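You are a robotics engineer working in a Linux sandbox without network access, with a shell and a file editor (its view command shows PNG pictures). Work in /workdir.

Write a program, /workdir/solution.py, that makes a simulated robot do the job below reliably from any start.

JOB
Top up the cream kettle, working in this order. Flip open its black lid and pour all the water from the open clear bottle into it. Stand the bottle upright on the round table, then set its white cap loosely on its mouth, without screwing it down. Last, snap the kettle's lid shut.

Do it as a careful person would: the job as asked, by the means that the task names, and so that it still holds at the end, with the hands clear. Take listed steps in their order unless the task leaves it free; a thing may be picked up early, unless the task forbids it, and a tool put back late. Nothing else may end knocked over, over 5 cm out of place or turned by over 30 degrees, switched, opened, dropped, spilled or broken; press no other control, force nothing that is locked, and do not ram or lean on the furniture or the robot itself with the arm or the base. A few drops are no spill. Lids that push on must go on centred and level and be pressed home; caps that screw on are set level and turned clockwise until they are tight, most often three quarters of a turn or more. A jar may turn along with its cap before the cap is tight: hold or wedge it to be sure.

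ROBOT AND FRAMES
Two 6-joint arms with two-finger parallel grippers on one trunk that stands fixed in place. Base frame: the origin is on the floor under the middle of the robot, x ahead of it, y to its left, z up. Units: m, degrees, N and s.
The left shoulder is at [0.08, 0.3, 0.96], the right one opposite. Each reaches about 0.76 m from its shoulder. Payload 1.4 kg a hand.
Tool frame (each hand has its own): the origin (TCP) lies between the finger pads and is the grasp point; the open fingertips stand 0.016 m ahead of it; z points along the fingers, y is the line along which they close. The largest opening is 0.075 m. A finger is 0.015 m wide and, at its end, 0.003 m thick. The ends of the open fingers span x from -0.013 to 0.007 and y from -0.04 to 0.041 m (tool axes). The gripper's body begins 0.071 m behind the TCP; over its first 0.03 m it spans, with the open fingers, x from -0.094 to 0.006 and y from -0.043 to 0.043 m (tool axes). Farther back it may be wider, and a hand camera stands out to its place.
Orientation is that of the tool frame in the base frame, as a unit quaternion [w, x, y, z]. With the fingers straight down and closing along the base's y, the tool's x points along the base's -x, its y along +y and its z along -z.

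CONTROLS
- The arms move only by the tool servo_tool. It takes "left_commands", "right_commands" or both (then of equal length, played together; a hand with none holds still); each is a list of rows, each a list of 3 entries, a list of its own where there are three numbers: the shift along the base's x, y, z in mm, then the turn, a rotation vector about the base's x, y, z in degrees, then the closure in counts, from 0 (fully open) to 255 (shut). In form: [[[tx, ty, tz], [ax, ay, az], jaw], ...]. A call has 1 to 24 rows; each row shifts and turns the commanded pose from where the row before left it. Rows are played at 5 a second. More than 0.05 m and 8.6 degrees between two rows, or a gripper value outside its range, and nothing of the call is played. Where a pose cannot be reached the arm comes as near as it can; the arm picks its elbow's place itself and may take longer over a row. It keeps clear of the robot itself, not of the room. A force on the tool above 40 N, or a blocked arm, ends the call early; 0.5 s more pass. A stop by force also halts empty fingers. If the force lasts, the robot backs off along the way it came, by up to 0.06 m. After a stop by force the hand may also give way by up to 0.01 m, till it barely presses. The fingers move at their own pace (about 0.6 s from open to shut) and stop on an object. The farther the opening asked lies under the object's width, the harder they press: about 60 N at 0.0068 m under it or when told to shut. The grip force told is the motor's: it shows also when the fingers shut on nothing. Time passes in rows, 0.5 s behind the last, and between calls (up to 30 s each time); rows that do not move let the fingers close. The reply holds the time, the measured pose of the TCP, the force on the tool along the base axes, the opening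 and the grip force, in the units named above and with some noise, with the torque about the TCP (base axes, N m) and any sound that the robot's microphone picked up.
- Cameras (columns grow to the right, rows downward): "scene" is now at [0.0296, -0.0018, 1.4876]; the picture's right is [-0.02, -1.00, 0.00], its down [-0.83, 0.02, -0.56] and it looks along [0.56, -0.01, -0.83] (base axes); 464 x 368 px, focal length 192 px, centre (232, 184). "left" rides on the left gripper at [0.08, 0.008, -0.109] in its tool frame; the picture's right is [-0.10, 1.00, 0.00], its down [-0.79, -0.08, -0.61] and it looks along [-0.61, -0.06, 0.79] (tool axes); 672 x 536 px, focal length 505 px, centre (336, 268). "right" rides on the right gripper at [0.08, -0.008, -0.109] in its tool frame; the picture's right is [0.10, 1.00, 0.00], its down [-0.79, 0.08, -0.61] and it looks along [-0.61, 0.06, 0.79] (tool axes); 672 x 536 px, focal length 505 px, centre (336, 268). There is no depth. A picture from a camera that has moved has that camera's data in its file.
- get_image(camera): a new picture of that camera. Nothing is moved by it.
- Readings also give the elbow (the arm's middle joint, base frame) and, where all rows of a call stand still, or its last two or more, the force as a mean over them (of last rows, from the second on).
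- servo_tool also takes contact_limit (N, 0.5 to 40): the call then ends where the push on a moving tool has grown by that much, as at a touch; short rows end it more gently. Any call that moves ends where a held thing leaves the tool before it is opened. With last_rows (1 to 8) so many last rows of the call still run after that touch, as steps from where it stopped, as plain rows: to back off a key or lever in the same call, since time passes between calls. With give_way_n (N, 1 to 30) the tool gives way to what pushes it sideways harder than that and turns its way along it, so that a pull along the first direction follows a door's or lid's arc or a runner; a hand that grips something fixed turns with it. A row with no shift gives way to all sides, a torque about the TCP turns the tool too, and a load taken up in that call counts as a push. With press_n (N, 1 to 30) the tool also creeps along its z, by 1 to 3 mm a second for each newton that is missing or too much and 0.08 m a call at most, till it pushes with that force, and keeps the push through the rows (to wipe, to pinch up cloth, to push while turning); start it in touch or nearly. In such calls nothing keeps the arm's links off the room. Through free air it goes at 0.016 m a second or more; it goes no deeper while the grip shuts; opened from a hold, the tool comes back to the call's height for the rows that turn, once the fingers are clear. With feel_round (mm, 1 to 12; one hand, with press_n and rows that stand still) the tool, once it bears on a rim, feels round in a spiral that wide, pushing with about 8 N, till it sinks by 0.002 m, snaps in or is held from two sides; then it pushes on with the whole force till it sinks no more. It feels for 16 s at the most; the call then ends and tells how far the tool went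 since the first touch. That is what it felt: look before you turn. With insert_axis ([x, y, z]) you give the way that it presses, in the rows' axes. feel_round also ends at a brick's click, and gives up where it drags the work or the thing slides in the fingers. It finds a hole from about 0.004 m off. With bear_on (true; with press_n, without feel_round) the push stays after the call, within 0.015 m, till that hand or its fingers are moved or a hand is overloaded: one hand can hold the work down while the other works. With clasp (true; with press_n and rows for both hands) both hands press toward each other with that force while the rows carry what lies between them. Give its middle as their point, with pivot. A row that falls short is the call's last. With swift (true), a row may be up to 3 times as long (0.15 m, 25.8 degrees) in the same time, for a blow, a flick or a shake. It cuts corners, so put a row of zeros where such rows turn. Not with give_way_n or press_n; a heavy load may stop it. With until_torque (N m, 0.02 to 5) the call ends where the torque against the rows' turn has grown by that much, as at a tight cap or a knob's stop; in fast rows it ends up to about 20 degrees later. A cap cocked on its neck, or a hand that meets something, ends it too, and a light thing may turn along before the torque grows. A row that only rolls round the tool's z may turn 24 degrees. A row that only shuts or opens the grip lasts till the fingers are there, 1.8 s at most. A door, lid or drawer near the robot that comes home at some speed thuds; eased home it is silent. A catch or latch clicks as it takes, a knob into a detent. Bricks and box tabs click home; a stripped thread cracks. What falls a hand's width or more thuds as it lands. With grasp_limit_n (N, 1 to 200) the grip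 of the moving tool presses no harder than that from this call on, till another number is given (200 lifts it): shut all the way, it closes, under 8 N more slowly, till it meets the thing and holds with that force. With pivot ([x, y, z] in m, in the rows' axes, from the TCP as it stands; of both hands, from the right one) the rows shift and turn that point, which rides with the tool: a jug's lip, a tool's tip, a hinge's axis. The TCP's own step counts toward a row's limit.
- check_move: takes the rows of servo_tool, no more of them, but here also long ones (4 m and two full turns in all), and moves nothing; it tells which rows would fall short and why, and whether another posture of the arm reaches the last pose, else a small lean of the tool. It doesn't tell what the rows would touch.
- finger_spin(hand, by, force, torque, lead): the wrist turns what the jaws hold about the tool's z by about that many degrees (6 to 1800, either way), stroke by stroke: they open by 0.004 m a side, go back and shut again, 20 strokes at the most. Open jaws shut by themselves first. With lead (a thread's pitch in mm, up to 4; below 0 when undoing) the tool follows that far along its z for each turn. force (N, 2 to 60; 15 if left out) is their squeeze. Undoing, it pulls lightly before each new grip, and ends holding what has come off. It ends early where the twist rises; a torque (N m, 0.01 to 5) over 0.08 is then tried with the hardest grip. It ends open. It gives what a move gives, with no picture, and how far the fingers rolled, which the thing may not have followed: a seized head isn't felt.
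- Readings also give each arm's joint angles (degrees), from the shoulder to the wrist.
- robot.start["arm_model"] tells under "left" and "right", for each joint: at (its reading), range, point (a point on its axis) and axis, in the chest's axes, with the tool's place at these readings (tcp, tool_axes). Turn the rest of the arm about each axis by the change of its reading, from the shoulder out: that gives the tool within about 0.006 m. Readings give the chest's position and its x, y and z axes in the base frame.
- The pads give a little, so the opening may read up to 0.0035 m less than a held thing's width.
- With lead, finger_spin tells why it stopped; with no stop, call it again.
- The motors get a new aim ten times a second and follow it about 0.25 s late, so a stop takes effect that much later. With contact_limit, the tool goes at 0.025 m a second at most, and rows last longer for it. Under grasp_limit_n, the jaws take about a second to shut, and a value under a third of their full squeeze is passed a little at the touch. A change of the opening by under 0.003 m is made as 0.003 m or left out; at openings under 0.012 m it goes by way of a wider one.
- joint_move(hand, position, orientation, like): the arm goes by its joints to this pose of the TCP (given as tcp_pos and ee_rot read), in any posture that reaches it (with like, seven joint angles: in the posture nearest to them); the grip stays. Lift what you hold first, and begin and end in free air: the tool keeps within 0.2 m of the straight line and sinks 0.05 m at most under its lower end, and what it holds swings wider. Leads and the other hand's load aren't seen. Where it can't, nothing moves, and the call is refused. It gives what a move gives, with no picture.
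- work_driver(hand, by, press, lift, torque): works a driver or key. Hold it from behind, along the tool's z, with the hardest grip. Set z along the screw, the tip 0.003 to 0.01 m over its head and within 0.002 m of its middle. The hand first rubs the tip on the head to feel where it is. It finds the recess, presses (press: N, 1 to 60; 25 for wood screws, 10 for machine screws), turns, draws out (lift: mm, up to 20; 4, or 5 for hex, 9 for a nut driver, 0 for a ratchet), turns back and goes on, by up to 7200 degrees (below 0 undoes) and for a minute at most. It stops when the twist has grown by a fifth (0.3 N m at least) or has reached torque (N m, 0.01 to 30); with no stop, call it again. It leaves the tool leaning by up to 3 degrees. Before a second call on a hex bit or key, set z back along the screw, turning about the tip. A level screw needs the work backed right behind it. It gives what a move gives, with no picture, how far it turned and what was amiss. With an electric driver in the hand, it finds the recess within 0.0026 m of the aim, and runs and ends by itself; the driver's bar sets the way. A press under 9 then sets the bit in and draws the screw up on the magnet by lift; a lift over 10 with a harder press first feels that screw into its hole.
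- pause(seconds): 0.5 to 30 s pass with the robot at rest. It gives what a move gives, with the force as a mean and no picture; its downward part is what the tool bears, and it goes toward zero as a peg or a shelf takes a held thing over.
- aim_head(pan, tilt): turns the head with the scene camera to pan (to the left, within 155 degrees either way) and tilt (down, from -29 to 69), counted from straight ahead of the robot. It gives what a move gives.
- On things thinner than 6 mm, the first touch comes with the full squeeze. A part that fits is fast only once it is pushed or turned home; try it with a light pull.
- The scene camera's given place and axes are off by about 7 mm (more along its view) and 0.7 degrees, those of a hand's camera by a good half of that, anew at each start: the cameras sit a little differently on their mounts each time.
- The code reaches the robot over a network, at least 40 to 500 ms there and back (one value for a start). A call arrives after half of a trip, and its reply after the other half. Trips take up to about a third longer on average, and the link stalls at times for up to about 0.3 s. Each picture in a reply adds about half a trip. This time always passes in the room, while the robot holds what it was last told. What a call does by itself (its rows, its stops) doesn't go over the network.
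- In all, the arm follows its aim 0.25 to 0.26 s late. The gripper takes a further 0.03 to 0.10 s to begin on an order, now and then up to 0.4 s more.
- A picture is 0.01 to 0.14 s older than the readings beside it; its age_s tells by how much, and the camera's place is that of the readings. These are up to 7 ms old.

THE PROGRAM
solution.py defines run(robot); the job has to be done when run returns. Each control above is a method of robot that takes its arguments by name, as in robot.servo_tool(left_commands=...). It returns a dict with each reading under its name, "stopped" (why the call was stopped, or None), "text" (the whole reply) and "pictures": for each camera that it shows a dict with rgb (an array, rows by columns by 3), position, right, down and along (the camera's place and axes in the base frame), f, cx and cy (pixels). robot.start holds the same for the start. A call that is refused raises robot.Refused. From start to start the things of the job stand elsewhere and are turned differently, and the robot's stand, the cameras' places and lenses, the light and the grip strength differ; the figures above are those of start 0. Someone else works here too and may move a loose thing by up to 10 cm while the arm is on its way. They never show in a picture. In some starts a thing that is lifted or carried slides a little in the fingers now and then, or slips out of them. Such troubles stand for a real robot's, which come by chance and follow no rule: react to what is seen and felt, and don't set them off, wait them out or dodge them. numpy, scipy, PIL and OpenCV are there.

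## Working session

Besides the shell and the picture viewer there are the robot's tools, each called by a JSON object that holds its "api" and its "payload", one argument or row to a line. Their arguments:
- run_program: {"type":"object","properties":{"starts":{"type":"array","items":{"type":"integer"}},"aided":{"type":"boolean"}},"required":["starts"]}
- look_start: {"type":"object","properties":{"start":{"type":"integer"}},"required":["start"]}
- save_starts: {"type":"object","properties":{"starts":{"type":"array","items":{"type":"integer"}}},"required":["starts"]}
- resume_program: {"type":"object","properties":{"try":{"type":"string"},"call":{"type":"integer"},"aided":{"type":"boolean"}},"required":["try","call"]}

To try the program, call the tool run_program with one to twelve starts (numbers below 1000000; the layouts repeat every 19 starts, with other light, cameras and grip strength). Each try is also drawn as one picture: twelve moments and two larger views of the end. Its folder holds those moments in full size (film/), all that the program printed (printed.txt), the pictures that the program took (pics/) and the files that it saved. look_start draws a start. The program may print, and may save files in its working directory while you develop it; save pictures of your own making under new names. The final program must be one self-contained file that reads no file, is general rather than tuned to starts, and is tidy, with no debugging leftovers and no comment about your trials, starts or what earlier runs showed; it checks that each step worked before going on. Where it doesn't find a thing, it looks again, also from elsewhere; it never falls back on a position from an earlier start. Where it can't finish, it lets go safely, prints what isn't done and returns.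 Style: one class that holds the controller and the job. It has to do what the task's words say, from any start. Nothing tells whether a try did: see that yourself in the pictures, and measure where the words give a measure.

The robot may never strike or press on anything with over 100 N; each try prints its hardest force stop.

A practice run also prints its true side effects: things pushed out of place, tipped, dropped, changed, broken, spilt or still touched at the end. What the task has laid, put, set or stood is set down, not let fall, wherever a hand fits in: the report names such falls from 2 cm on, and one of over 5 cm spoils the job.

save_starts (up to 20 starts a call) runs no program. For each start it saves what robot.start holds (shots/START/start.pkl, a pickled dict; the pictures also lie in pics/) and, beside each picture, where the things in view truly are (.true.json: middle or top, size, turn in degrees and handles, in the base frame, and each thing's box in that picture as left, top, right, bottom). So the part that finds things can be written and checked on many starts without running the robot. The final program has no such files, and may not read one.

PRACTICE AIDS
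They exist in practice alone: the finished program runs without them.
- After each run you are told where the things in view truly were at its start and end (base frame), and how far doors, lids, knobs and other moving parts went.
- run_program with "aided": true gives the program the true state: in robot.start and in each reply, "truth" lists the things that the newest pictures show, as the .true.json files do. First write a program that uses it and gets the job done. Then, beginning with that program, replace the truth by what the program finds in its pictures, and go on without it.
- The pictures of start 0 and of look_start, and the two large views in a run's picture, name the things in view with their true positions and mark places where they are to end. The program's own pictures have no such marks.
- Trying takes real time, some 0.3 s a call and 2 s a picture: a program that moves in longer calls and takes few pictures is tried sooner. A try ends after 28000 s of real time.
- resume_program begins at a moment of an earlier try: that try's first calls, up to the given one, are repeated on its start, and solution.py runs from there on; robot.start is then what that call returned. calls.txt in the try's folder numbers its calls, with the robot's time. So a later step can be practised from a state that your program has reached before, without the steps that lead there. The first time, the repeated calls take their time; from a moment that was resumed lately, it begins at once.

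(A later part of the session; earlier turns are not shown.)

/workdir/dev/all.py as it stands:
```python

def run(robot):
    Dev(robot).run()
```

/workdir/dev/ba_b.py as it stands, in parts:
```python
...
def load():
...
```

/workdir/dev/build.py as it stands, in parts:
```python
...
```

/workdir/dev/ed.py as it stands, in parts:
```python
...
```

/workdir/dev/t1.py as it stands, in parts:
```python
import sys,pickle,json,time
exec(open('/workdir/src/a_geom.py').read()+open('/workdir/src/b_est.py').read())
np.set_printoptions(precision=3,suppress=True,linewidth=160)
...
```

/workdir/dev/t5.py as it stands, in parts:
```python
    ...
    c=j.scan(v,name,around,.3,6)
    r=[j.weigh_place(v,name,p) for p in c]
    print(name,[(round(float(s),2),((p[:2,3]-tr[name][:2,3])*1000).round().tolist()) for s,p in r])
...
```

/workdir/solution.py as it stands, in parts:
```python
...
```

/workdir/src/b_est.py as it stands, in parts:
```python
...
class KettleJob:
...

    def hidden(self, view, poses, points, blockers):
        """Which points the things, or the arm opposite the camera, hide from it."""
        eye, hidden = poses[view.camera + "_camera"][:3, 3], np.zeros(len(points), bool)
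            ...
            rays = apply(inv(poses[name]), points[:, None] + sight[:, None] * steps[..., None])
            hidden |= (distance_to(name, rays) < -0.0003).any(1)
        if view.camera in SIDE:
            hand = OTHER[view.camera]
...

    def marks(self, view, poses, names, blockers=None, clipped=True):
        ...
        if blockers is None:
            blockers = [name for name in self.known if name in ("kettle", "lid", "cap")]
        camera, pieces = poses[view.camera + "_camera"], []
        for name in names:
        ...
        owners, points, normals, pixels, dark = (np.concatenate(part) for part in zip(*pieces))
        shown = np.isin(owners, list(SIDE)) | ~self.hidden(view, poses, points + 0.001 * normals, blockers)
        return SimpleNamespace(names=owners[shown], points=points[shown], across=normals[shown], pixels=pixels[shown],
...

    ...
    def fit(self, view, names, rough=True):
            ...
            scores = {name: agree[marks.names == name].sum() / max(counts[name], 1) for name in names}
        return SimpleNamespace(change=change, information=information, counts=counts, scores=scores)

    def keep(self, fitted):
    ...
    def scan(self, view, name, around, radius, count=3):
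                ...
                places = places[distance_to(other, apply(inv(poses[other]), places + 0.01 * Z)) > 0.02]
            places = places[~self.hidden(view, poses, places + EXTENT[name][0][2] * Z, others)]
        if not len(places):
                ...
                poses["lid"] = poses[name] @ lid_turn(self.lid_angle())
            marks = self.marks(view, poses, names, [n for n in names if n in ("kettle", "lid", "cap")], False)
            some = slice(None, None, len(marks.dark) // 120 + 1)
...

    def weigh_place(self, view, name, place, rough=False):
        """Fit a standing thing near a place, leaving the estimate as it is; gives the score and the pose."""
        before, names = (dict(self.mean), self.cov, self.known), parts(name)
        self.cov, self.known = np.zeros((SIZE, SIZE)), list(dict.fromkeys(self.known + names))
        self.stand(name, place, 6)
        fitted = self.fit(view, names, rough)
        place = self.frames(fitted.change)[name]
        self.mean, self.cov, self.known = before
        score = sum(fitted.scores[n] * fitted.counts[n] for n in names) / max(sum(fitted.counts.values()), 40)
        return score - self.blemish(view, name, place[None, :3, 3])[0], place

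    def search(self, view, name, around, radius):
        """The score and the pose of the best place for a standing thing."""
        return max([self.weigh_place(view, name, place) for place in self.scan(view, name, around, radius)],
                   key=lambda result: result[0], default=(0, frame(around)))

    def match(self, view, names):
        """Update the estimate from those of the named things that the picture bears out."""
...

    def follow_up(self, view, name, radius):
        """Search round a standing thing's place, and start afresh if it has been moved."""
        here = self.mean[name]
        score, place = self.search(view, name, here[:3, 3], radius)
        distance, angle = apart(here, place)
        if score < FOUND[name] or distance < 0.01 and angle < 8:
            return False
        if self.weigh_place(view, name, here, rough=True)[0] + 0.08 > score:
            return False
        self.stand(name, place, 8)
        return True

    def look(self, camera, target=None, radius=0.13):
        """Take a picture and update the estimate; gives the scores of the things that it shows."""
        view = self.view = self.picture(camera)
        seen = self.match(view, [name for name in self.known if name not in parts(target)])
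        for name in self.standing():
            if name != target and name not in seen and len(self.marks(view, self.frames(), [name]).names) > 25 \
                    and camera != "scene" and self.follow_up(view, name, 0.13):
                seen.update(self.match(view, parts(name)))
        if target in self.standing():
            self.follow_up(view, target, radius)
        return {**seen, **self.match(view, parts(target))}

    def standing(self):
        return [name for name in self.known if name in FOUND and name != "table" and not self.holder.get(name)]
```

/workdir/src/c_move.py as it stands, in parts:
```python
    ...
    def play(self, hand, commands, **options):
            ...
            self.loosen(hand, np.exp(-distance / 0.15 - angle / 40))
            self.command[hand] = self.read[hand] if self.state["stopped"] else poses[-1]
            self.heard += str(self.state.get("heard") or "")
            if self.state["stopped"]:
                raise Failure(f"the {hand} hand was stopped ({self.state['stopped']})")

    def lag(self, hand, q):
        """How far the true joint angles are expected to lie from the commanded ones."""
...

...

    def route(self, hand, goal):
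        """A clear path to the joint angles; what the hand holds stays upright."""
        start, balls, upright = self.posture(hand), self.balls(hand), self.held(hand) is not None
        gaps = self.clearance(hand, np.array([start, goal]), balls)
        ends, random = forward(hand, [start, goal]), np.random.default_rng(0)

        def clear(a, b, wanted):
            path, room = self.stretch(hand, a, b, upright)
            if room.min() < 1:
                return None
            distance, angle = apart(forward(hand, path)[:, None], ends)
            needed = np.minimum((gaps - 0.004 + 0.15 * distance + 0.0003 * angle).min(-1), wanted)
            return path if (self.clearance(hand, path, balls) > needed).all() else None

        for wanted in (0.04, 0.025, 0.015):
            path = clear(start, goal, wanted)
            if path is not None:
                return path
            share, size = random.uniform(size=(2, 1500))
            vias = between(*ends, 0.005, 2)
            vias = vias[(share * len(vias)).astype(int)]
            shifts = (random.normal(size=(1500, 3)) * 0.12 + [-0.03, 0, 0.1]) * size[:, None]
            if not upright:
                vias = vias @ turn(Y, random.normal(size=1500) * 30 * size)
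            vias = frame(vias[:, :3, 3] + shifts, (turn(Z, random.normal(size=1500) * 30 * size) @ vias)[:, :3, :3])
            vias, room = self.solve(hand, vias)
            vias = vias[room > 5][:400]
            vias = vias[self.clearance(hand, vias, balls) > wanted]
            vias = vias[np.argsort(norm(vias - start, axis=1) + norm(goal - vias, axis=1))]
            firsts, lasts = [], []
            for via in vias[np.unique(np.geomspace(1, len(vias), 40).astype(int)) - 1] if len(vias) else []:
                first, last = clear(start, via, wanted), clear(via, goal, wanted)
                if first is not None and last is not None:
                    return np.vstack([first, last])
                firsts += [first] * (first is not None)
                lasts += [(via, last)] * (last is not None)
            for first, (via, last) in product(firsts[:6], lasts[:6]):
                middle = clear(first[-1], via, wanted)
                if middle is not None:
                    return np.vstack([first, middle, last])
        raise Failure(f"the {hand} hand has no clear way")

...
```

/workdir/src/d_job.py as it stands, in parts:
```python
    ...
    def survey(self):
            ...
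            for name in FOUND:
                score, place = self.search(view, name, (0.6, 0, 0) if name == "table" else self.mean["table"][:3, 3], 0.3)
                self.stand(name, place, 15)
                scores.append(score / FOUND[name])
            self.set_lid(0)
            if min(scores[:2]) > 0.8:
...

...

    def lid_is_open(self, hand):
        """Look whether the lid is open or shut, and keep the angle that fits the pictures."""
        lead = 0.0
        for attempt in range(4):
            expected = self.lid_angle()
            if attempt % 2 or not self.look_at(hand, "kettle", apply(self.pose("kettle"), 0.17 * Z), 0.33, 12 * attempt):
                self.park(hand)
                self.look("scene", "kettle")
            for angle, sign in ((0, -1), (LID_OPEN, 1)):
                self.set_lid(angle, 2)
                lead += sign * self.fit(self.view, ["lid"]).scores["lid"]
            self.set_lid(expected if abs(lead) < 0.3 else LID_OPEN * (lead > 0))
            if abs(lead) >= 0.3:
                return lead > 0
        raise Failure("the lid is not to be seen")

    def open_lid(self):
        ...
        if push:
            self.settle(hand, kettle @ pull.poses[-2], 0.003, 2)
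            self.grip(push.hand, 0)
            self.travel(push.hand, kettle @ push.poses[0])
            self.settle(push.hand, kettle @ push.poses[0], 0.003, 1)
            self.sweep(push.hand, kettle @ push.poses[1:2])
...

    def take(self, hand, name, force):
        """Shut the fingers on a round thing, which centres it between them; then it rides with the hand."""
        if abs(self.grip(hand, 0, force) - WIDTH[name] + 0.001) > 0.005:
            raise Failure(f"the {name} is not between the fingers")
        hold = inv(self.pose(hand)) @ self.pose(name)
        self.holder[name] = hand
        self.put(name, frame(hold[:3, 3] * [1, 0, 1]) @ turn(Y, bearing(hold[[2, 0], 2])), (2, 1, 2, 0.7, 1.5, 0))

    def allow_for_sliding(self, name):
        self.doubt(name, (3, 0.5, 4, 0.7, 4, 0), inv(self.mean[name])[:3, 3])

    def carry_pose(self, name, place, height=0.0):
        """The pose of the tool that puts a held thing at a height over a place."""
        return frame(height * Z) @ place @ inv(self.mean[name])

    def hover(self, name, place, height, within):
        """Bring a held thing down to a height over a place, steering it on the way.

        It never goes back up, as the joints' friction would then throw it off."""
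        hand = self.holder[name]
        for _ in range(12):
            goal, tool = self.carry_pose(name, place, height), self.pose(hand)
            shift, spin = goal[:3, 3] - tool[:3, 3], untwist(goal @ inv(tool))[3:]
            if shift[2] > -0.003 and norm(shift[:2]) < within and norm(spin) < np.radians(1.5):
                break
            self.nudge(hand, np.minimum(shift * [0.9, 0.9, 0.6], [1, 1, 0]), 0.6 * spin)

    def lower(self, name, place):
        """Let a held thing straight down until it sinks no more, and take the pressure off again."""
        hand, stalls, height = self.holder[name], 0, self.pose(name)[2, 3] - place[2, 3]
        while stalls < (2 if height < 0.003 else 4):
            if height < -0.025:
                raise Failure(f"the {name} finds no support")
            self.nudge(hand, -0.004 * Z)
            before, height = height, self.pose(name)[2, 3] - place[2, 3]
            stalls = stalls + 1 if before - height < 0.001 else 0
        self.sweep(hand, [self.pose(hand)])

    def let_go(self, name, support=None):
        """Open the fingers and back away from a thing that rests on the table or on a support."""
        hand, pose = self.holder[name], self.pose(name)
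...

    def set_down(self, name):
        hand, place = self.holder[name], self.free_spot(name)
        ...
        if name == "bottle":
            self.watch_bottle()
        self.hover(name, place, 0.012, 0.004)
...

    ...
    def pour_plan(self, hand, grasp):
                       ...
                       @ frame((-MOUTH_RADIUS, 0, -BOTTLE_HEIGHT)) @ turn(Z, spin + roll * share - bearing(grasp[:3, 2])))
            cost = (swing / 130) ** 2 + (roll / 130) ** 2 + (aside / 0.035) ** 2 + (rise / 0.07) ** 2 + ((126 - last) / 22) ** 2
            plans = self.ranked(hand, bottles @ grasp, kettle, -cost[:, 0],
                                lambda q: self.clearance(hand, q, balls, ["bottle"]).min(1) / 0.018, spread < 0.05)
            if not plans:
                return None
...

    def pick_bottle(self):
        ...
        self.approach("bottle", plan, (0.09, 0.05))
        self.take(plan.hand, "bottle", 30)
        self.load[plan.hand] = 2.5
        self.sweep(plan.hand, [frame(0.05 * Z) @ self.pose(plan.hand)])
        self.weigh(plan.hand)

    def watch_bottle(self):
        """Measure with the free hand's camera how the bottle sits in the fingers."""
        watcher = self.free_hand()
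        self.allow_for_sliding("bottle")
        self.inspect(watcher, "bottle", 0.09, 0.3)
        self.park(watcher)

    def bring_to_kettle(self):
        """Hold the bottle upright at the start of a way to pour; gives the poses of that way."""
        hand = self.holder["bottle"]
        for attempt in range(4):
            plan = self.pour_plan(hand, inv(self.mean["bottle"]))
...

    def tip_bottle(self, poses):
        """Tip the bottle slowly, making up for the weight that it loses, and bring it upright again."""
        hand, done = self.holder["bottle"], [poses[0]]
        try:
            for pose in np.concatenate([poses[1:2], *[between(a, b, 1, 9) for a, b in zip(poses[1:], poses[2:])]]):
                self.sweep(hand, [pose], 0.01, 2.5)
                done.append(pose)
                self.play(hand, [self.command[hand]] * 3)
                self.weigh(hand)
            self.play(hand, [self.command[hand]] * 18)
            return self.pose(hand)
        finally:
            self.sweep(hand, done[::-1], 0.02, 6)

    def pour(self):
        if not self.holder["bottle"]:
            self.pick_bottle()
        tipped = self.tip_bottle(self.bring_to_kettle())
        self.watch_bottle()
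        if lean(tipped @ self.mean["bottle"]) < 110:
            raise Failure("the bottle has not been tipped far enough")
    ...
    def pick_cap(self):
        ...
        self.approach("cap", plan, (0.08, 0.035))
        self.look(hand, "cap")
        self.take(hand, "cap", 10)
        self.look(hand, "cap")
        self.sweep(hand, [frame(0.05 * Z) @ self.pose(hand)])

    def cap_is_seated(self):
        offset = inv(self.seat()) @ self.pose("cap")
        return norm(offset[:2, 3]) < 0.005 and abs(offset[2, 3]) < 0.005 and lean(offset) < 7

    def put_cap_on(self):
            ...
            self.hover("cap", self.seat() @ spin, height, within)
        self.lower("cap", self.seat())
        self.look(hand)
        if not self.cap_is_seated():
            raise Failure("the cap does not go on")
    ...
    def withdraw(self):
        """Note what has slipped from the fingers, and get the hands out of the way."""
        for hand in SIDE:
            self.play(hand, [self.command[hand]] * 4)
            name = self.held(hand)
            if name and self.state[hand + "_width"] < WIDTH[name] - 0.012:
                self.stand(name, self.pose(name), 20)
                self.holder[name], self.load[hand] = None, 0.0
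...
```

```bash
cd /workdir/dev && cp -r ../src ../src_old2 && cat > e4.py <<'EOF'
from ed import *
edit('b_est.py',
'''            blockers = [name for name in self.known if name in ("kettle", "lid", "cap")]
''','''            blockers = [name for name in self.known if name != "table"]
''',
'''    def hidden(self, view, poses, points, blockers):
        """Which points the things, or the arm opposite the camera, hide from it."""''',
'''    def hidden(self, view, poses, points, owners, blockers):
        """Which points the things, or the arm opposite the camera, hide from it; the bottle shows its own far side."""''',
'''            hidden |= (distance_to(name, rays) < -0.0003).any(1)
''','''            hidden |= (distance_to(name, rays) < -0.0003).any(1) & (name != "bottle" or owners != name)
''',
'''~self.hidden(view, poses, points + 0.001 * normals, blockers)''','''~self.hidden(view, poses, points + 0.001 * normals, owners, blockers)''',
'''self.hidden(view, poses, places + EXTENT[name][0][2] * Z, others)''','''self.hidden(view, poses, places + EXTENT[name][0][2] * Z, name, others)''',
'''self.marks(view, poses, names, [n for n in names if n in ("kettle", "lid", "cap")], False)''','''self.marks(view, poses, names, [n for n in names if n != "table"], False)''',
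'''        return SimpleNamespace(change=change, information=information, counts=counts, scores=scores)
''','''        return SimpleNamespace(change=change, information=information, counts=counts, scores=scores,
                               support=sum((scores[name] - 0.35) * counts[name] for name in names))
''')
method('b_est.py','weigh_place','''
    def weigh_place(self, view, name, place, rough=False):
        """Fit a standing thing near a place, leaving the estimate as it is."""
        before, names = (dict(self.mean), self.cov, self.known), parts(name)
        self.cov, self.known = np.zeros((SIZE, SIZE)), list(dict.fromkeys(self.known + names))
        self.stand(name, place, 6)
        fitted = self.fit(view, names, rough)
        place = self.frames(fitted.change)[name]
        self.mean, self.cov, self.known = before
        score = sum(fitted.scores[n] * fitted.counts[n] for n in names) / max(sum(fitted.counts.values()), 40)
        score -= self.blemish(view, name, place[None, :3, 3])[0]
        return SimpleNamespace(place=place, score=score, merit=fitted.support / 150 if name == "kettle" else score)
''')
method('b_est.py','search','''
    def search(self, view, name, around, radius):
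        """The best place for a standing thing."""
        return max([self.weigh_place(view, name, place) for place in self.scan(view, name, around, radius)],
                   key=lambda found: found.merit, default=SimpleNamespace(place=frame(around), score=0))
''')
method('b_est.py','follow_up','''
    def follow_up(self, view, name, radius):
        """Search round a standing thing's place, and start afresh if it has been moved."""
        here = self.mean[name]
        found = self.search(view, name, here[:3, 3], radius)
        distance, angle = apart(here, found.place)
        if found.score < FOUND[name] or distance < 0.01 and angle < 8:
            return False
        if self.weigh_place(view, name, here, rough=True).merit + 0.08 > found.merit:
            return False
        self.stand(name, found.place, 8)
        return True

    def follow_slide(self, view):
        """Find how far the held bottle has slid along its axis."""
        hold, options = self.mean["bottle"], []
        for slide in np.arange(0, BOTTLE_HEIGHT - inv(hold)[2, 3], 0.022):
            self.mean["bottle"] = hold @ frame(-slide * Z)
            fitted = self.fit(view, ["bottle"])
            options.append((fitted.support - 5 * (slide > 0) - 99 * (slide > 0 and fitted.scores["bottle"] < 0.55), slide))
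        self.mean["bottle"] = hold @ frame(-max(options, default=(0, 0))[1] * Z)
''')
edit('b_est.py','''            self.follow_up(view, target, radius)
''','''            self.follow_up(view, target, radius)
        elif target == "bottle" and self.holder[target] != camera:
            self.follow_slide(view)
''')
edit('d_job.py','''                score, place = self.search(view, name, (0.6, 0, 0) if name == "table" else self.mean["table"][:3, 3], 0.3)
                self.stand(name, place, 15)
                scores.append(score / FOUND[name])
''','''                found = self.search(view, name, (0.6, 0, 0) if name == "table" else self.mean["table"][:3, 3], 0.3)
                self.stand(name, found.place, 15)
                scores.append(found.score / FOUND[name])
''')
EOF
python3 e4.py && cat > t8.py <<'EOF'
from snap import *
from multiprocessing import Pool
def one(f):
    j=Off(f)
    if 'cap' not in j.known or j.lid_angle() not in (0,82) and abs(j.lid_angle()-82)>1: return
    j.load={h:0. for h in SIDE};j.trim={h:np.zeros(6) for h in SIDE}
    tr=truth_of(j.truth);now=[t['now'] for t in j.truth if t['name']=='kettle lid'][0];j.set_lid(now)
    j.mean['kettle']=frame(j.mean['kettle'][:3,3],tr['kettle'][:3,:3])
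    v=j.picture(j.cam)
    if len(j.marks(v,j.frames(),['kettle']).names)<25: return
    j.match(v,[n for n in j.known if n not in parts('kettle')]);here=j.mean['kettle']
    H=j.weigh_place(v,'kettle',here,True);o=[j.weigh_place(v,'kettle',p) for p in j.scan(v,'kettle',here[:3,3],.13)]
    o=[x for x in o if not (apart(here,x.place)[0]<.01 and apart(here,x.place)[1]<8)]
    if not o: return
    b=max(o,key=lambda x:x.merit)
    return round(b.merit-H.merit,2),f[14:-4],j.cam,'here %.2f %.2f'%(H.score,H.merit),'other %.2f %.2f'%(b.score,b.merit),np.round(apart(here,b.place),3)
fs=sorted(glob.glob('/workdir/runs/016*/snap*'))
R=sorted([r for r in Pool(2).map(one,fs) if r],key=lambda r:-r[0])
print(len(R))
for r in R[:16]: print(*r)
EOF
time python3 t8.py; cat t3.py t5.py
```

```text
153
0.01 016_start3/snap_087 right here 0.85 0.17 other 0.84 0.19 [ 0.    38.889]
0.01 016_start3/snap_197 right here 0.85 0.17 other 0.82 0.18 [ 0.    39.476]
0.01 016_start5/snap_187 left here 0.80 0.27 other 0.78 0.27 [ 0.002 93.133]
0.0 016_start3/snap_015 right here 0.86 0.18 other 0.83 0.18 [ 0.001 37.985]
-0.0 016_start3/snap_050 right here 0.82 0.28 other 0.83 0.28 [ 0.001 22.644]
0.0 016_start3/snap_052 right here 0.85 0.17 other 0.86 0.18 [ 0.001 23.017]
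0.0 016_start3/snap_119 right here 0.80 0.27 other 0.83 0.28 [ 0.001 24.387]
0.0 016_start3/snap_161 right here 0.82 0.29 other 0.84 0.29 [ 0.001 25.369]
0.0 016_start3/snap_163 right here 0.83 0.17 other 0.84 0.17 [ 0.001 25.628]
0.0 016_start3/snap_195 right here 0.81 0.27 other 0.82 0.27 [ 0.001 24.239]
0.0 016_start5/snap_013 right here 0.89 0.25 other 0.90 0.26 [ 0.003 28.551]
-0.0 016_start5/snap_036 right here 0.88 0.27 other 0.88 0.26 [ 0.001 26.763]
0.0 016_start5/snap_110 right here 0.89 0.20 other 0.90 0.20 [ 0.002 29.344]
0.0 016_start5/snap_209 left here 0.80 0.27 other 0.77 0.27 [  0.    108.087]
-0.01 016_start0/snap_085 right here 0.92 0.21 other 0.94 0.19 [  0.002 107.976]
-0.01 016_start3/snap_085 right here 0.83 0.28 other 0.82 0.28 [ 0.001 23.674]
from sim import *
for s in range(19):
    st=pickle.load(open(f'/workdir/shots/{s}/start.pkl','rb'));tr=layout(s)
    j=KettleJob(SimpleNamespace(start=st,get_image=lambda camera:st));v=j.picture('scene');t=time.time();o=[]
    for n in ('table','kettle','bottle','cap'):
        c=(.6,0,.72) if n=='table' else j.mean['table'][:3,3]
        rs=sorted([j.weigh_place(v,n,p) for p in j.scan(v,n,c,.3)],key=lambda r:-r[0])
        j.stand(n,rs[0][1],15)
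        if n=='kettle': j.put('lid',np.eye(4),[0]*6)
        o.append(n+' '+' '.join('%.2f/%d'%(r[0],1000*apart(r[1],tr[n])[0] if n in tr else -1) for r in rs[:3 if n in('cap','bottle') else 2]))
    print(s,' | '.join(o),'%.1fs'%(time.time()-t))
from snap import *
f=sys.argv[1]
j=Off('/workdir/runs/'+f+'.pkl');tr=truth_of(j.truth)
v=j.picture(j.cam);j.known=[]
for name in FOUND:
    around=(0.6,0,0) if name=='table' else j.mean['table'][:3,3]
    c=j.scan(v,name,around,.3,6)
    r=[j.weigh_place(v,name,p) for p in c]
    print(name,[(round(float(s),2),((p[:2,3]-tr[name][:2,3])*1000).round().tolist()) for s,p in r])
    s,p=max(r[:3],key=lambda x:x[0]);j.stand(name,p,15)
print(j.weigh_place(v,'cap',tr['cap'],True)[0])
im=np.array(j.pic['rgb'],np.uint8);c=project(v,apply(inv(j.pose('scene_camera')),j.mean['table'][:3,3])).astype(int)
cv2.imwrite('/tmp/g.png',cv2.resize(im[c[1]-75:c[1]+75,c[0]-75:c[0]+75,::-1],None,fx=6,fy=6,interpolation=cv2.INTER_CUBIC))
real	1m35.203s
user	3m6.187s
sys	0m1.114s
```

```bash
cd /workdir/dev && cat > e5.py <<'EOF'
from ed import *
edit('c_move.py','''            self.command[hand] = self.read[hand] if self.state["stopped"] else poses[-1]
            self.heard += str(self.state.get("heard") or "")
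            if self.state["stopped"]:
                raise Failure(f"the {hand} hand was stopped ({self.state['stopped']})")
''','''            self.command[hand] = poses[-1]
            self.heard += str(self.state.get("heard") or "")
            if self.state["stopped"]:
                # The command is now the pose at the stop, from which a loaded arm has sunk again.
                way = np.concatenate([[self.read[hand]], between(self.read[hand], poses[-1], 0.001)])
                self.command[hand] = way[int(0.45 * len(way) * self.sagged(hand))]
                raise Failure(f"the {hand} hand was stopped ({self.state['stopped']})")

    def sagged(self, hand):
        """Whether the last call was stopped because the arm hung too far under its command."""
        return self.load[hand] > 1.5 and "blocked" in str(self.state["stopped"])
''')
method('c_move.py','route','''
    def route(self, hand, goal):
        """A clear path to the joint angles; what the hand holds stays upright."""
        start, balls, upright = self.posture(hand), self.balls(hand), self.held(hand) is not None
        gaps = self.clearance(hand, np.array([start, goal]), balls)
        ends, random = forward(hand, [start, goal]), np.random.default_rng(0)

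        def clear(a, b, wanted):
            path, room = self.stretch(hand, a, b, upright)
            if room.min() < 1:
                return None
            distance, angle = apart(forward(hand, path)[:, None], ends)
            needed = np.minimum((gaps - 0.004 + 0.15 * distance + 0.0003 * angle).min(-1), wanted)
            return path if (self.clearance(hand, path, balls) > needed).all() else None

        def free(poses, wanted):
            q, room = self.solve(hand, poses)
            q = q[room > 5][:400]
            return q[self.clearance(hand, q, balls) > wanted] if len(q) else q

        for wanted in (0.04, 0.025, 0.015):
            path = clear(start, goal, wanted)
            if path is not None:
                return path
            share, size = random.uniform(size=(2, 1500))
            vias = between(*ends, 0.005, 2)
            vias = vias[(share * len(vias)).astype(int)]
            shifts = (random.normal(size=(1500, 3)) * 0.12 + [-0.03, 0, 0.1]) * size[:, None]
            if not upright:
                vias = vias @ turn(Y, random.normal(size=1500) * 30 * size)
            vias = free(frame(vias[:, :3, 3] + shifts, (turn(Z, random.normal(size=1500) * 30 * size) @ vias)[:, :3, :3]), wanted)
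            vias = vias[np.argsort(norm(vias - start, axis=1) + norm(goal - vias, axis=1))]
            vias = vias[np.unique(np.geomspace(1, len(vias), 40).astype(int)) - 1] if len(vias) else vias
            raised = frame(np.arange(0.04, 0.36, 0.04)[:, None, None] * Z) @ ends
            firsts, lasts = [], []
            for via in [*vias, *free(raised.reshape(-1, 4, 4), wanted)]:
                first, last = clear(start, via, wanted), clear(via, goal, wanted)
                if first is not None and last is not None:
                    return np.vstack([first, last])
                firsts += [(via, first)] * (first is not None)
                lasts += [(via, last)] * (last is not None)
            pairs = sorted(product(firsts, lasts), key=lambda pair: len(pair[0][1]) + len(pair[1][1]))
            middles = np.array([(a + b) / 2 for (a, _), (b, _) in pairs] + [start])
            for i in np.flatnonzero(self.clearance(hand, middles, balls)[:-1] > wanted)[:60]:
                (a, first), (b, last) = pairs[i]
                middle = clear(a, b, wanted)
                if middle is not None:
                    return np.vstack([first, middle, last])
        raise Failure(f"the {hand} hand has no clear way")
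''')
method('d_job.py','lid_is_open','''
    def lid_is_open(self, hand):
        """Look for the raised lid, by turns with a hand's camera and the head's."""
        for attempt in range(4):
            self.set_lid(LID_OPEN)
            if attempt % 2 or not self.look_at(hand, "kettle", apply(self.pose("kettle"), 0.17 * Z), 0.33, 12 * attempt):
                self.park(hand)
                self.look("scene", "kettle")
            self.set_lid(LID_OPEN, 1)
            fitted = self.fit(self.view, ["lid"])
            if fitted.counts["lid"] >= 40 and not 0.25 < fitted.scores["lid"] < 0.37:
                self.set_lid(LID_OPEN * (fitted.scores["lid"] > 0.3))
                return self.lid_angle() > 0
        self.set_lid(LID_OPEN)
        raise Failure("the lid is not to be seen")
''')
edit('d_job.py','''            self.settle(hand, kettle @ pull.poses[-2], 0.003, 2)
''','''            self.settle(hand, kettle @ pull.poses[-2], 0.003, 2)
            if self.state[hand + "_width"] < 0.012:
                raise Failure("the knob has slipped from the fingers")
''')
method('d_job.py','take','''
    def take(self, hand, name, force):
        """Shut the fingers on a round thing, which centres it between them; then it rides with the hand."""
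        if abs(self.grip(hand, 0, force) - WIDTH[name] + 0.001) > 0.005:
            raise Failure(f"the {name} is not between the fingers")
        hold = inv(self.pose(hand)) @ self.pose(name)
        self.holder[name] = hand
        self.put(name, frame(hold[:3, 3] * [1, 0, 1]) @ turn(Y, bearing(hold[[2, 0], 2])), (2, 1, 2, 0.7, 1.5, 0))

    def lost(self, name):
        return self.state[self.holder[name] + "_width"] < WIDTH[name] - 0.009

    def check_hold(self, name):
        if self.lost(name):
            raise Failure(f"the {name} has slipped from the fingers")

    def lift(self, name, weight):
        hand = self.holder[name]
        self.load[hand] = weight
        self.sweep(hand, [frame(0.06 * Z) @ self.pose(hand)])
        self.check_hold(name)
''')
edit('d_job.py','(3, 0.5, 4, 0.7, 4, 0)','(3, 0.5, 5, 0.7, 4, 0)')
method('d_job.py','hover','''
    def hover(self, name, place, height, within):
        """Bring a held thing down to a height over a place, steering it on the way, unless it meets something.

        It never goes back up, as the joints' friction would then throw it off."""
        hand, stalled = self.holder[name], 0.0
        for _ in range(12):
            goal, tool = self.carry_pose(name, place, height), self.pose(hand)
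            shift, spin = goal[:3, 3] - tool[:3, 3], untwist(goal @ inv(tool))[3:]
            if stalled > 0.018 or shift[2] > -0.003 and norm(shift[:2]) < within and norm(spin) < np.radians(1.5):
                break
            down = np.clip(-0.55 * shift[2], 0, 0.012)
            self.nudge(hand, [*0.8 * shift[:2], -down], 0.6 * spin)
            stalled = stalled + down if tool[2, 3] - self.pose(hand)[2, 3] < 0.001 else 0.0
''')
method('d_job.py','lower','''
    def lower(self, name, place):
        """Let a held thing straight down until it sinks no more, and take the pressure off again."""
        hand, stalls, height = self.holder[name], 0, self.pose(name)[2, 3] - place[2, 3]
        while stalls < (1 if height < 0.003 else 4):
            if height < -0.02:
                raise Failure(f"the {name} finds no support")
            self.nudge(hand, -0.0035 * Z)
            before, height = height, self.pose(name)[2, 3] - place[2, 3]
            stalls = stalls + 1 if before - height < 0.001 else 0
        self.check_hold(name)
        self.nudge(hand, 0.0035 * stalls * Z)
''')
method('d_job.py','set_down','''
    def set_down(self, name, place=None):
        """Stand a held thing on the table; it is over the place already if one is given."""
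        hand = self.holder[name]
        if place is None:
            place = self.free_spot(name)
            self.travel(hand, self.carry_pose(name, place, 0.06))
            self.weigh(hand)
            if name == "bottle":
                self.watch_bottle()
        self.hover(name, place, 0.012, 0.005)
        self.lower(name, place)
        self.let_go(name)
''')
edit('d_job.py','''            cost = (swing / 130) ** 2 + (roll / 130) ** 2 + (aside / 0.035) ** 2 + (rise / 0.07) ** 2 + ((126 - last) / 22) ** 2
            plans = self.ranked(hand, bottles @ grasp, kettle, -cost[:, 0],
''','''            cost = (swing / 130) ** 2 + (roll / 130) ** 2 + (aside / 0.035) ** 2 + (rise / 0.07) ** 2 + ((126 - last) / 22) ** 2
            way = norm(bottles[:, 0, :2, 3] - self.pose("bottle")[:2, 3], axis=1)
            plans = self.ranked(hand, bottles @ grasp, kettle, -cost[:, 0] - way,
''',
'''        self.take(plan.hand, "bottle", 30)
        self.load[plan.hand] = 2.5
        self.sweep(plan.hand, [frame(0.05 * Z) @ self.pose(plan.hand)])
        self.weigh(plan.hand)
''','''        self.take(plan.hand, "bottle", 30)
        hold, place = self.mean["bottle"], self.pose("bottle")
        self.lift("bottle", 3.0)
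        self.watch_bottle()
        if apart(hold, self.mean["bottle"])[0] > 0.016:
            self.set_down("bottle", frame(place[:3, 3]) @ turn(Z, bearing(place[:2, 0])))
            raise Failure("the bottle has slid in the fingers")
''')
method('d_job.py','watch_bottle','''
    def watch_bottle(self):
        """Measure with the free hand's camera how the bottle sits in the fingers."""
        self.check_hold("bottle")
        watcher = self.free_hand()
        self.allow_for_sliding("bottle")
        for attempt in range(3):
            if self.look_at(watcher, "bottle", apply(self.pose("bottle"), 0.08 * Z), 0.3 + 0.06 * attempt, 12 * attempt):
                break
        self.park(watcher)
''')
method('d_job.py','tip_bottle','''
    def tip_bottle(self, poses):
        """Tip the bottle slowly, making up for the weight that it loses, and bring it upright again."""
        hand, done = self.holder["bottle"], [poses[0]]
        try:
            for pose in np.concatenate([poses[1:2], *[between(a, b, 1, 9) for a, b in zip(poses[1:], poses[2:])]]):
                done.append(pose)
                try:
                    self.sweep(hand, [pose], 0.01, 2.5)
                except Failure:
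                    if not self.sagged(hand):
                        raise
                    continue
                self.wait(0.8)
                self.weigh(hand)
            self.wait(4)
            return self.pose(hand)
        finally:
            self.sweep(hand, done[-2::-1], 0.02, 6)
''')
edit('c_move.py','''    def lag(self, hand, q):''','''    def wait(self, seconds):
        self.note(self.robot.pause(seconds=seconds))

    def lag(self, hand, q):''')
edit('d_job.py','''        self.look(hand, "cap")
        self.sweep(hand, [frame(0.05 * Z) @ self.pose(hand)])
''','''        self.look(hand, "cap")
        self.lift("cap", 0.0)
''',
'''        return norm(offset[:2, 3]) < 0.005 and abs(offset[2, 3]) < 0.005 and lean(offset) < 7
''','''        return norm(offset[:2, 3]) < 0.01 and abs(offset[2, 3]) < 0.005 and lean(offset) < 7
''',
'''        self.lower("cap", self.seat())
        self.look(hand)
''','''        self.lower("cap", self.seat())
''',
'''            self.play(hand, [self.command[hand]] * 4)
            name = self.held(hand)
            if name and self.state[hand + "_width"] < WIDTH[name] - 0.012:
''','''            name = self.held(hand)
            if name and self.lost(name):
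''',
'''        """Note what has slipped from the fingers, and get the hands out of the way."""
''','''        """Note what has slipped from the fingers, and get the hands out of the way."""
        self.wait(1)
''')
EOF
python3 e5.py && cat > t8.py <<'EOF'
from sim import *
j=Dev.__new__(Dev);j.robot=SimpleNamespace(truth={},say=print);j.restore('/workdir/runs/016_start0/state_pick_bottle56.pkl')
h='left';plan=j.pour_plan(h,inv(j.mean['bottle']));print(plan.q.round());print(j.posture(h).round())
t=time.time();p=j.route(h,plan.q[0]);print(time.time()-t,forward(h,p)[::4,:3,3])
t=time.time();p=j.route(h,np.array([9,9,144,-45,-33,10.]));print(time.time()-t,forward(h,p)[::4,:3,3])
EOF
python3 t8.py
```

```text
   pour_plan left 0.093 2.82 0.3s
[[-49.  35.  96.   8.  70. -47.]
 [-39.  22.  98.  21.  38. -68.]
 [-33.  17. 101.  22.  22. -72.]
 [-18.  15. 102.  23. -16. -81.]
 [-11.  18.  98.  26. -37. -86.]
 [ -4.  23.  95.  26. -56. -92.]]
[-36.  45. 106. -41.  13.  -4.]
0.005812644958496094 [[ 0.547 -0.009  0.846]
 [ 0.519  0.008  0.878]
 [ 0.49   0.026  0.911]]
0.3097383975982666 [[ 0.555 -0.014  0.852]
 [ 0.555 -0.014  0.91 ]
 [ 0.555 -0.013  0.968]
 [ 0.555 -0.013  1.027]
 [ 0.555 -0.013  1.085]
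 [ 0.555 -0.013  1.143]
 [ 0.545  0.029  1.158]
 [ 0.532  0.086  1.159]
 [ 0.52   0.142  1.16 ]
 [ 0.507  0.199  1.16 ]
 [ 0.494  0.255  1.161]
 [ 0.488  0.283  1.133]
 [ 0.488  0.283  1.077]
 [ 0.488  0.283  1.02 ]
 [ 0.488  0.283  0.964]]
```

```bash
cd /workdir && python3 dev/build.py dev/all.py
```

```text
(no output)
```

{"api": "run_program", "payload": {
  "starts": [0,3,5,14],
  "aided": true
}}

```text
start 0: the program ran to its end; ended at 391 s after 205 calls; force stops 0; side effects: none; picture: runs/023_start0/film.png
truly, at the start (base frame, m): kettle lid middle [0.533, 0.156, 0.919], turned to -0.0 degrees (shut 0.0, open 82.0); berry squeeze bottle middle [0.57, -0.023, 0.807], turned -56.0 degrees; kettle middle [0.56, 0.148, 0.818], turned -14.0 degrees; second bistro table top top [0.58, -0.05, 0.72], turned 0.0 degrees; berry squeeze bottle cap middle [0.42, -0.086, 0.745], turned 0.0 degrees; kettle switch middle [0.56, 0.049, 0.742], turned to -0.0 degrees (shut 0.0, open 14.0)
truly, at the end (base frame, m): kettle lid middle [0.533, 0.156, 0.919], turned to -0.0 degrees (shut 0.0, open 82.0); berry squeeze bottle middle [0.577, -0.107, 0.807], turned -71.0 degrees; kettle middle [0.56, 0.148, 0.818], turned -14.0 degrees; second bistro table top top [0.58, -0.05, 0.72], turned 0.0 degrees; berry squeeze bottle cap middle [0.577, -0.107, 0.911], turned -9.0 degrees
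truly, parts that move: kettle lid turns from 0 (shut) to 82 (open) degrees: -0 at the start, -0 to 82 on the way, -0 at the end; kettle switch turns from 0 (shut) to 14 (open) degrees: -0 at the start, -0 to -0 on the way, 0 at the end
Trying to open the kettle's lid: the kettle is not in front of the hand.
Trying to open the kettle's lid: the kettle is not in front of the hand.
The kettle is topped up and shut, and the bottle stands on the table with its cap on.

start 3: the program ran to its end; ended at 350 s after 157 calls; force stops 0; side effects: none; picture: runs/023_start3/film.png
truly, at the start (base frame, m): kettle lid middle [0.676, 0.083, 0.919], turned to -0.0 degrees (shut 0.0, open 82.0); berry squeeze bottle middle [0.714, -0.067, 0.807], turned -17.0 degrees; kettle middle [0.671, 0.111, 0.818], turned 101.0 degrees; second bistro table top top [0.58, 0.0, 0.72], turned 0.0 degrees; berry squeeze bottle cap middle [0.572, -0.12, 0.745], turned 0.0 degrees; kettle switch middle [0.761, 0.153, 0.742], turned to -0.0 degrees (shut 0.0, open 14.0)
truly, at the end (base frame, m): kettle lid middle [0.676, 0.084, 0.919], turned to -0.0 degrees (shut 0.0, open 82.0); berry squeeze bottle middle [0.464, 0.003, 0.807], turned 20.0 degrees; kettle middle [0.671, 0.111, 0.818], turned 102.0 degrees; berry squeeze bottle cap middle [0.464, 0.003, 0.911], turned 18.0 degrees
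truly, parts that move: kettle lid turns from 0 (shut) to 82 (open) degrees: -0 at the start, -0 to 82 on the way, -0 at the end; kettle switch turns from 0 (shut) to 14 (open) degrees: -0 at the start, -0 to -0 on the way, 0 at the end
The kettle is topped up and shut, and the bottle stands on the table with its cap on.

start 5: the program ran to its end; ended at 273 s after 152 calls; force stops 0; side effects: none; picture: runs/023_start5/film.png
truly, at the start (base frame, m): kettle lid middle [0.551, 0.132, 0.919], turned to -0.0 degrees (shut 0.0, open 82.0); berry squeeze bottle middle [0.538, -0.138, 0.807], turned -5.0 degrees; kettle middle [0.559, 0.159, 0.818], turned 73.0 degrees; second bistro table top top [0.58, 0.0, 0.72], turned 0.0 degrees; berry squeeze bottle cap middle [0.42, -0.186, 0.745], turned 0.0 degrees; kettle switch middle [0.659, 0.153, 0.742], turned to -0.0 degrees (shut 0.0, open 14.0)
truly, at the end (base frame, m): kettle lid middle [0.55, 0.133, 0.919], turned to -0.0 degrees (shut 0.0, open 82.0); berry squeeze bottle middle [0.553, -0.091, 0.807], turned 19.0 degrees; kettle middle [0.559, 0.159, 0.818], turned 73.0 degrees; second bistro table top top [0.58, 0.0, 0.72], turned 0.0 degrees; berry squeeze bottle cap middle [0.553, -0.091, 0.911], turned 5.0 degrees
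truly, parts that move: kettle lid turns from 0 (shut) to 82 (open) degrees: -0 at the start, -0 to 82 on the way, -0 at the end; kettle switch turns from 0 (shut) to 14 (open) degrees: -0 at the start, -0 to -0 on the way, 0 at the end
The kettle is topped up and shut, and the bottle stands on the table with its cap on.

start 14: the program ran to its end; ended at 329 s after 159 calls; force stops 0; side effects: none; picture: runs/023_start14/film.png
truly, at the start (base frame, m): kettle lid middle [0.539, 0.119, 0.919], turned to -0.0 degrees (shut 0.0, open 82.0); berry squeeze bottle middle [0.454, -0.062, 0.807], turned 125.0 degrees; kettle middle [0.518, 0.138, 0.818], turned 139.0 degrees; second bistro table top top [0.53, 0.0, 0.72], turned 0.0 degrees; berry squeeze bottle cap middle [0.37, -0.075, 0.745], turned 0.0 degrees; kettle switch middle [0.563, 0.226, 0.742], turned to -0.0 degrees (shut 0.0, open 14.0)
truly, at the end (base frame, m): kettle lid middle [0.539, 0.119, 0.919], turned to -0.0 degrees (shut 0.0, open 82.0); berry squeeze bottle middle [0.536, -0.123, 0.807], turned 109.0 degrees; kettle middle [0.519, 0.138, 0.818], turned 139.0 degrees; second bistro table top top [0.53, 0.0, 0.72], turned 0.0 degrees; berry squeeze bottle cap middle [0.536, -0.123, 0.911], turned -16.0 degrees; kettle switch middle [0.564, 0.227, 0.742], turned to 0.0 degrees (shut 0.0, open 14.0)
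truly, parts that move: kettle lid turns from 0 (shut) to 82 (open) degrees: -0 at the start, -0 to 82 on the way, -0 at the end; kettle switch turns from 0 (shut) to 14 (open) degrees: -0 at the start, -0 to -0 on the way, 0 at the end
The kettle is topped up and shut, and the bottle stands on the table with its cap on.
```

```bash
cd /workdir; for d in runs/023_*; do echo $d; cat $d/printed.txt; done
```

```text
runs/023_start0
Trying to open the kettle's lid: the kettle is not in front of the hand.
Trying to open the kettle's lid: the kettle is not in front of the hand.
The kettle is topped up and shut, and the bottle stands on the table with its cap on.
runs/023_start14
The kettle is topped up and shut, and the bottle stands on the table with its cap on.
runs/023_start3
The kettle is topped up and shut, and the bottle stands on the table with its cap on.
runs/023_start5
The kettle is topped up and shut, and the bottle stands on the table with its cap on.
```

View /workdir/runs/023_start3/film.png

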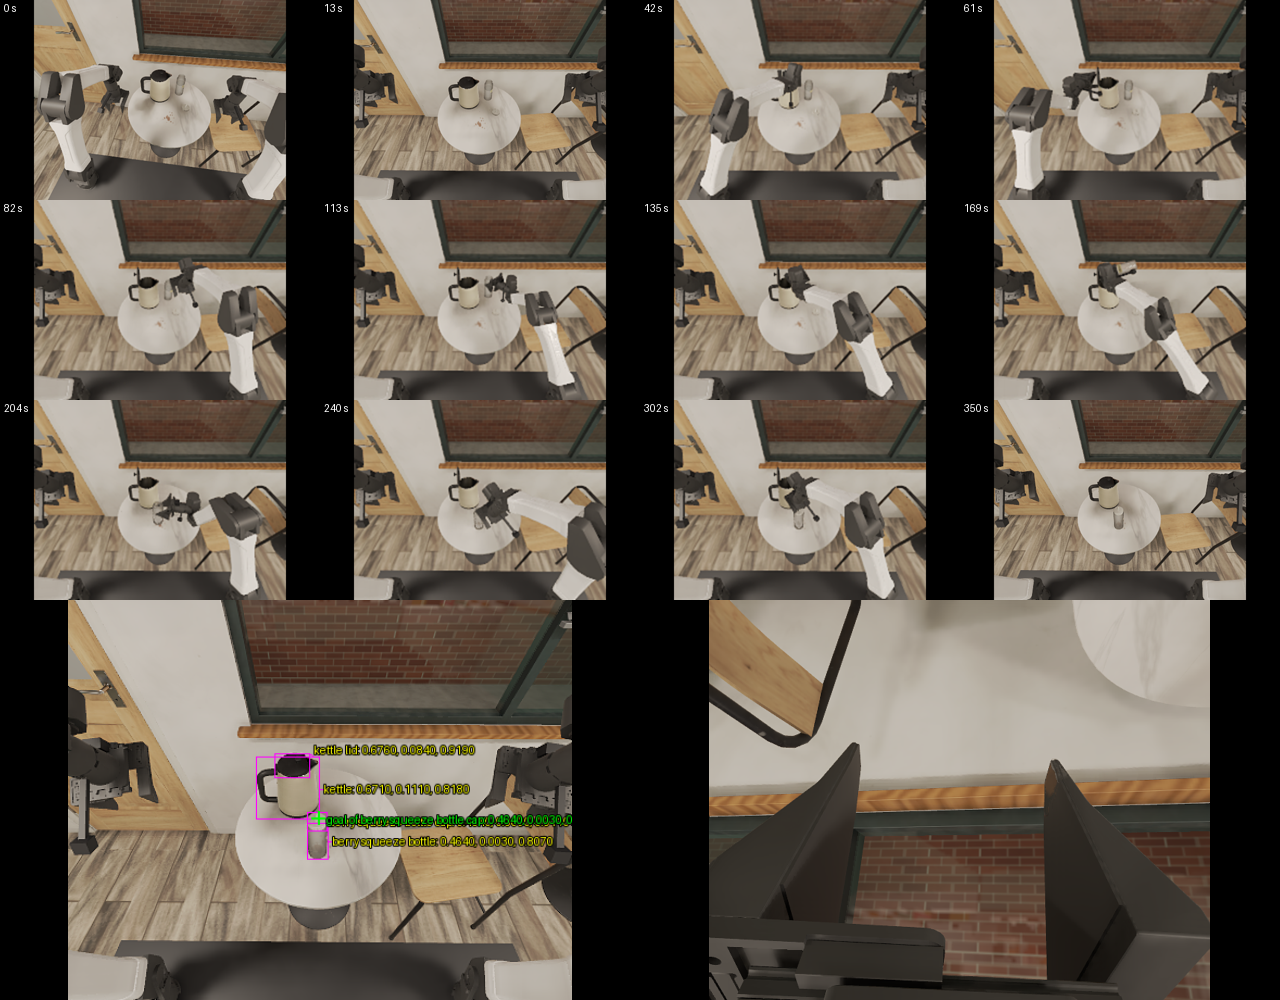

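```bash
cd /workdir && cp -r src src_ok023 && sed -n '1,/== open_lid/p' runs/023_start0/trace.txt | grep -v 'servo_tool\|pause' | cut -c1-200 | head -70
```

```text
>> survey
#1 pic left
#4 pic right
#7 t8.8 aim_head right n0 p[ 0.361 -0.38   1.09 ] F[ 0.7  0.4 -1.8] T[ 0.01 -0.05  0.06] w0.075 g0.0   
#8 pic scene
>> find
#10 pic left
   look left ('kettle', 0.597) table:0.72 bottle:0.70 kettle:0.58 | jump left 13.8/3.5 table 12.5/0.0 kettle 12.1/0.1 bottle 4.4/0.0 lid 12.1/0.1 | err kettle[-11.  -7.   0.] bottle[-28.  -5.   0.] ca
#13 pic right
   look right ('bottle', 0.597) table:0.85 kettle:0.93 lid:0.79 bottle:0.69 | jump right 10.4/1.4 table 15.3/0.0 kettle 8.6/0.5 bottle 20.0/0.0 lid 8.6/0.5 | err kettle[-6. -0.  0.] bottle[-9. -2.  0.
#15 pic right
   look right ('cap', 0.597) table:0.88 kettle:0.94 bottle:0.84 cap:0.40 | jump right 2.8/1.0 table 2.4/0.0 kettle 2.2/0.4 bottle 1.2/0.0 cap 6.0/0.0 lid 2.2/0.4 | err kettle[-7. -2.  0.] bottle[-9. -
<< find  37.1s
<< survey  59.8s
== survey15 after call 15
>> open_lid
   plan [('left', np.float64(2.99), array([-15.,   8., 128., -19.,  -8.,   4.]), array([-15.,  34.,  61.,  56.,  -8.,   3.])), ('right', np.float64(2.95), array([ 50.,  41., 102., -48.,  -6., -44.]), 
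#17 pic right
   look right ('kettle', 0.13) table:0.80 bottle:0.79 kettle:0.65 lid:0.60 | jump right 5.5/0.4 table 2.4/0.0 kettle 2.1/0.1 bottle 3.0/0.0 cap 2.3/0.0 lid 2.1/0.1 | err kettle[-6. -0.  0.] bottle[-7.
#20 pic left
   look left ('kettle', 0.13) table:0.82 bottle:0.78 cap:0.50 kettle:0.59 lid:0.94 | jump left 13.2/1.4 table 2.8/0.0 kettle 3.5/0.0 bottle 3.7/0.0 cap 2.7/0.0 lid 3.5/0.0 | err kettle[-3. -2.  0.] bo
#22 pic left
   look left ('kettle',) bottle:0.72 | jump left 8.3/0.2 | err kettle[-3. -2.  0.] bottle[-4. -2.  0.] cap[-3. -2.  0.] lid 0.0 -0.0
!! open_lid Failure('the kettle is not in front of the hand')
>> withdraw
<< withdraw  11.9s
== withdraw26 after call 26
>> find
#28 pic left
   look left ('kettle', 0.597) table:0.85 bottle:0.81 cap:0.61 kettle:0.54 lid:0.88 | jump left 3.4/0.4 kettle 1.1/0.1 lid 1.1/0.1 | err kettle[-3. -3.  0.] bottle[-3. -3.  0.] cap[-2. -2.  0.] lid 0.
#31 pic right
   look right ('bottle', 0.597) table:0.85 kettle:0.87 lid:0.58 bottle:0.77 | jump right 2.0/0.5 | err kettle[-2. -2.  0.] bottle[-2. -2.  0.] cap[-1. -2.  0.] lid 0.0 -0.0
#33 pic right
   look right ('cap', 0.597) table:0.84 kettle:0.95 bottle:0.89 cap:0.50 | jump right 1.8/0.3 | err kettle[-2. -2.  0.] bottle[-2. -2.  0.] cap[-2. -2.  0.] lid 0.0 -0.0
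<< find  31.8s
>> open_lid
   plan [('left', np.float64(2.99), array([-15.,   9., 127., -19.,  -8.,   4.]), array([-15.,  36.,  58.,  57.,  -8.,   3.])), ('right', np.float64(2.95), array([ 50.,  42., 101., -48.,  -6., -44.]), 
#35 pic right
   look right ('kettle', 0.13) table:0.88 bottle:0.69 kettle:0.73 lid:0.71 | jump right 5.4/0.5 table 3.0/0.0 kettle 2.5/0.1 bottle 2.9/0.0 cap 2.8/0.0 lid 2.5/0.1 | err kettle[-1. -0.  0.] bottle[-0.
#38 pic left
   look left ('kettle', 0.13) table:0.84 bottle:0.83 cap:0.56 kettle:0.59 lid:0.93 | jump left 2.4/0.2 | err kettle[-0. -1.  0.] bottle[ 0. -0.  0.] cap[ 1. -1.  0.] lid 0.0 -0.0
#40 pic left
   look left ('kettle',) bottle:0.74 | jump left 5.2/0.2 | err kettle[-1. -0.  0.] bottle[-0.  0.  0.] cap[ 1. -0.  0.] lid 0.0 -0.0
!! open_lid Failure('the kettle is not in front of the hand')
>> withdraw
<< withdraw  15.4s
== withdraw44 after call 44
>> find
#46 pic left
   look left ('kettle', 0.597) table:0.86 bottle:0.81 cap:0.60 kettle:0.52 lid:0.88 | jump left 1.5/0.3 | err kettle[-1. -0.  0.] bottle[-0. -0.  0.] cap[ 1. -0.  0.] lid 0.0 -0.0
#49 pic right
   look right ('bottle', 0.597) table:0.86 kettle:0.87 lid:0.58 bottle:0.78 | jump right 1.5/0.2 | err kettle[-1. -0.  0.] bottle[-0.  0.  0.] cap[ 1. -0.  0.] lid 0.0 -0.0
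#51 pic right
   look right ('cap', 0.597) table:0.83 kettle:0.95 bottle:0.88 cap:0.55 | jump right 1.3/0.2 | err kettle[-1. -0.  0.] bottle[ 0. -0.  0.] cap[ 1. -0.  0.] lid 0.0 -0.0
<< find  23.7s
>> open_lid
   plan [('left', np.float64(2.99), array([-15.,   9., 126., -19.,  -8.,   4.]), array([-15.,  36.,  58.,  57.,  -8.,   3.])), ('right', np.float64(2.95), array([ 50.,  43., 100., -48.,  -5., -45.]), 
#53 pic right
   look right ('kettle', 0.13) table:0.85 bottle:0.70 kettle:0.74 lid:0.70 | jump right 3.4/0.3 table 1.3/0.0 kettle 1.0/0.1 bottle 1.3/0.0 cap 1.2/0.0 lid 1.0/0.1 | err kettle[-0.  1.  0.] bottle[1. 
#56 pic left
   look left ('kettle', 0.13) table:0.81 bottle:0.83 cap:0.50 kettle:0.57 lid:0.92 | jump left 1.4/0.3 | err kettle[-0.  1.  0.] bottle[1. 1. 0.] cap[2. 0. 0.] lid 0.0 -0.0
#58 pic left
   look left ('kettle',) bottle:0.74 lid:0.46 | jump left 3.8/0.3 | err kettle[-0.  1.  0.] bottle[1. 1. 0.] cap[2. 1. 0.] lid 0.0 -0.0
   off before [ 4.527 -0.533 -1.096  0.18   0.859  0.174] base [-2.941  0.674 -3.589]
   off after [-2.101  0.901  0.563 -0.101 -0.471 -0.006] base [1.666 0.27  1.641]
#61 pic left
   look left ('kettle',) bottle:0.69 lid:0.71 | jump left 1.8/0.2 | err kettle[-0.  1.  0.] bottle[1. 1. 0.] cap[2. 0. 0.] lid 0.0 -0.0
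   off before [-1.051  0.915 -1.753 -0.359  0.042  0.016] base [-0.667  1.279  1.713]
   off after [ 0.263  0.676  0.838 -0.302 -0.003 -0.144] base [ 0.852  0.372 -0.604]
   off before [-2.11   0.991  1.606 -0.235 -0.976 -0.026] base [ 2.792 -0.072 -0.456]
```

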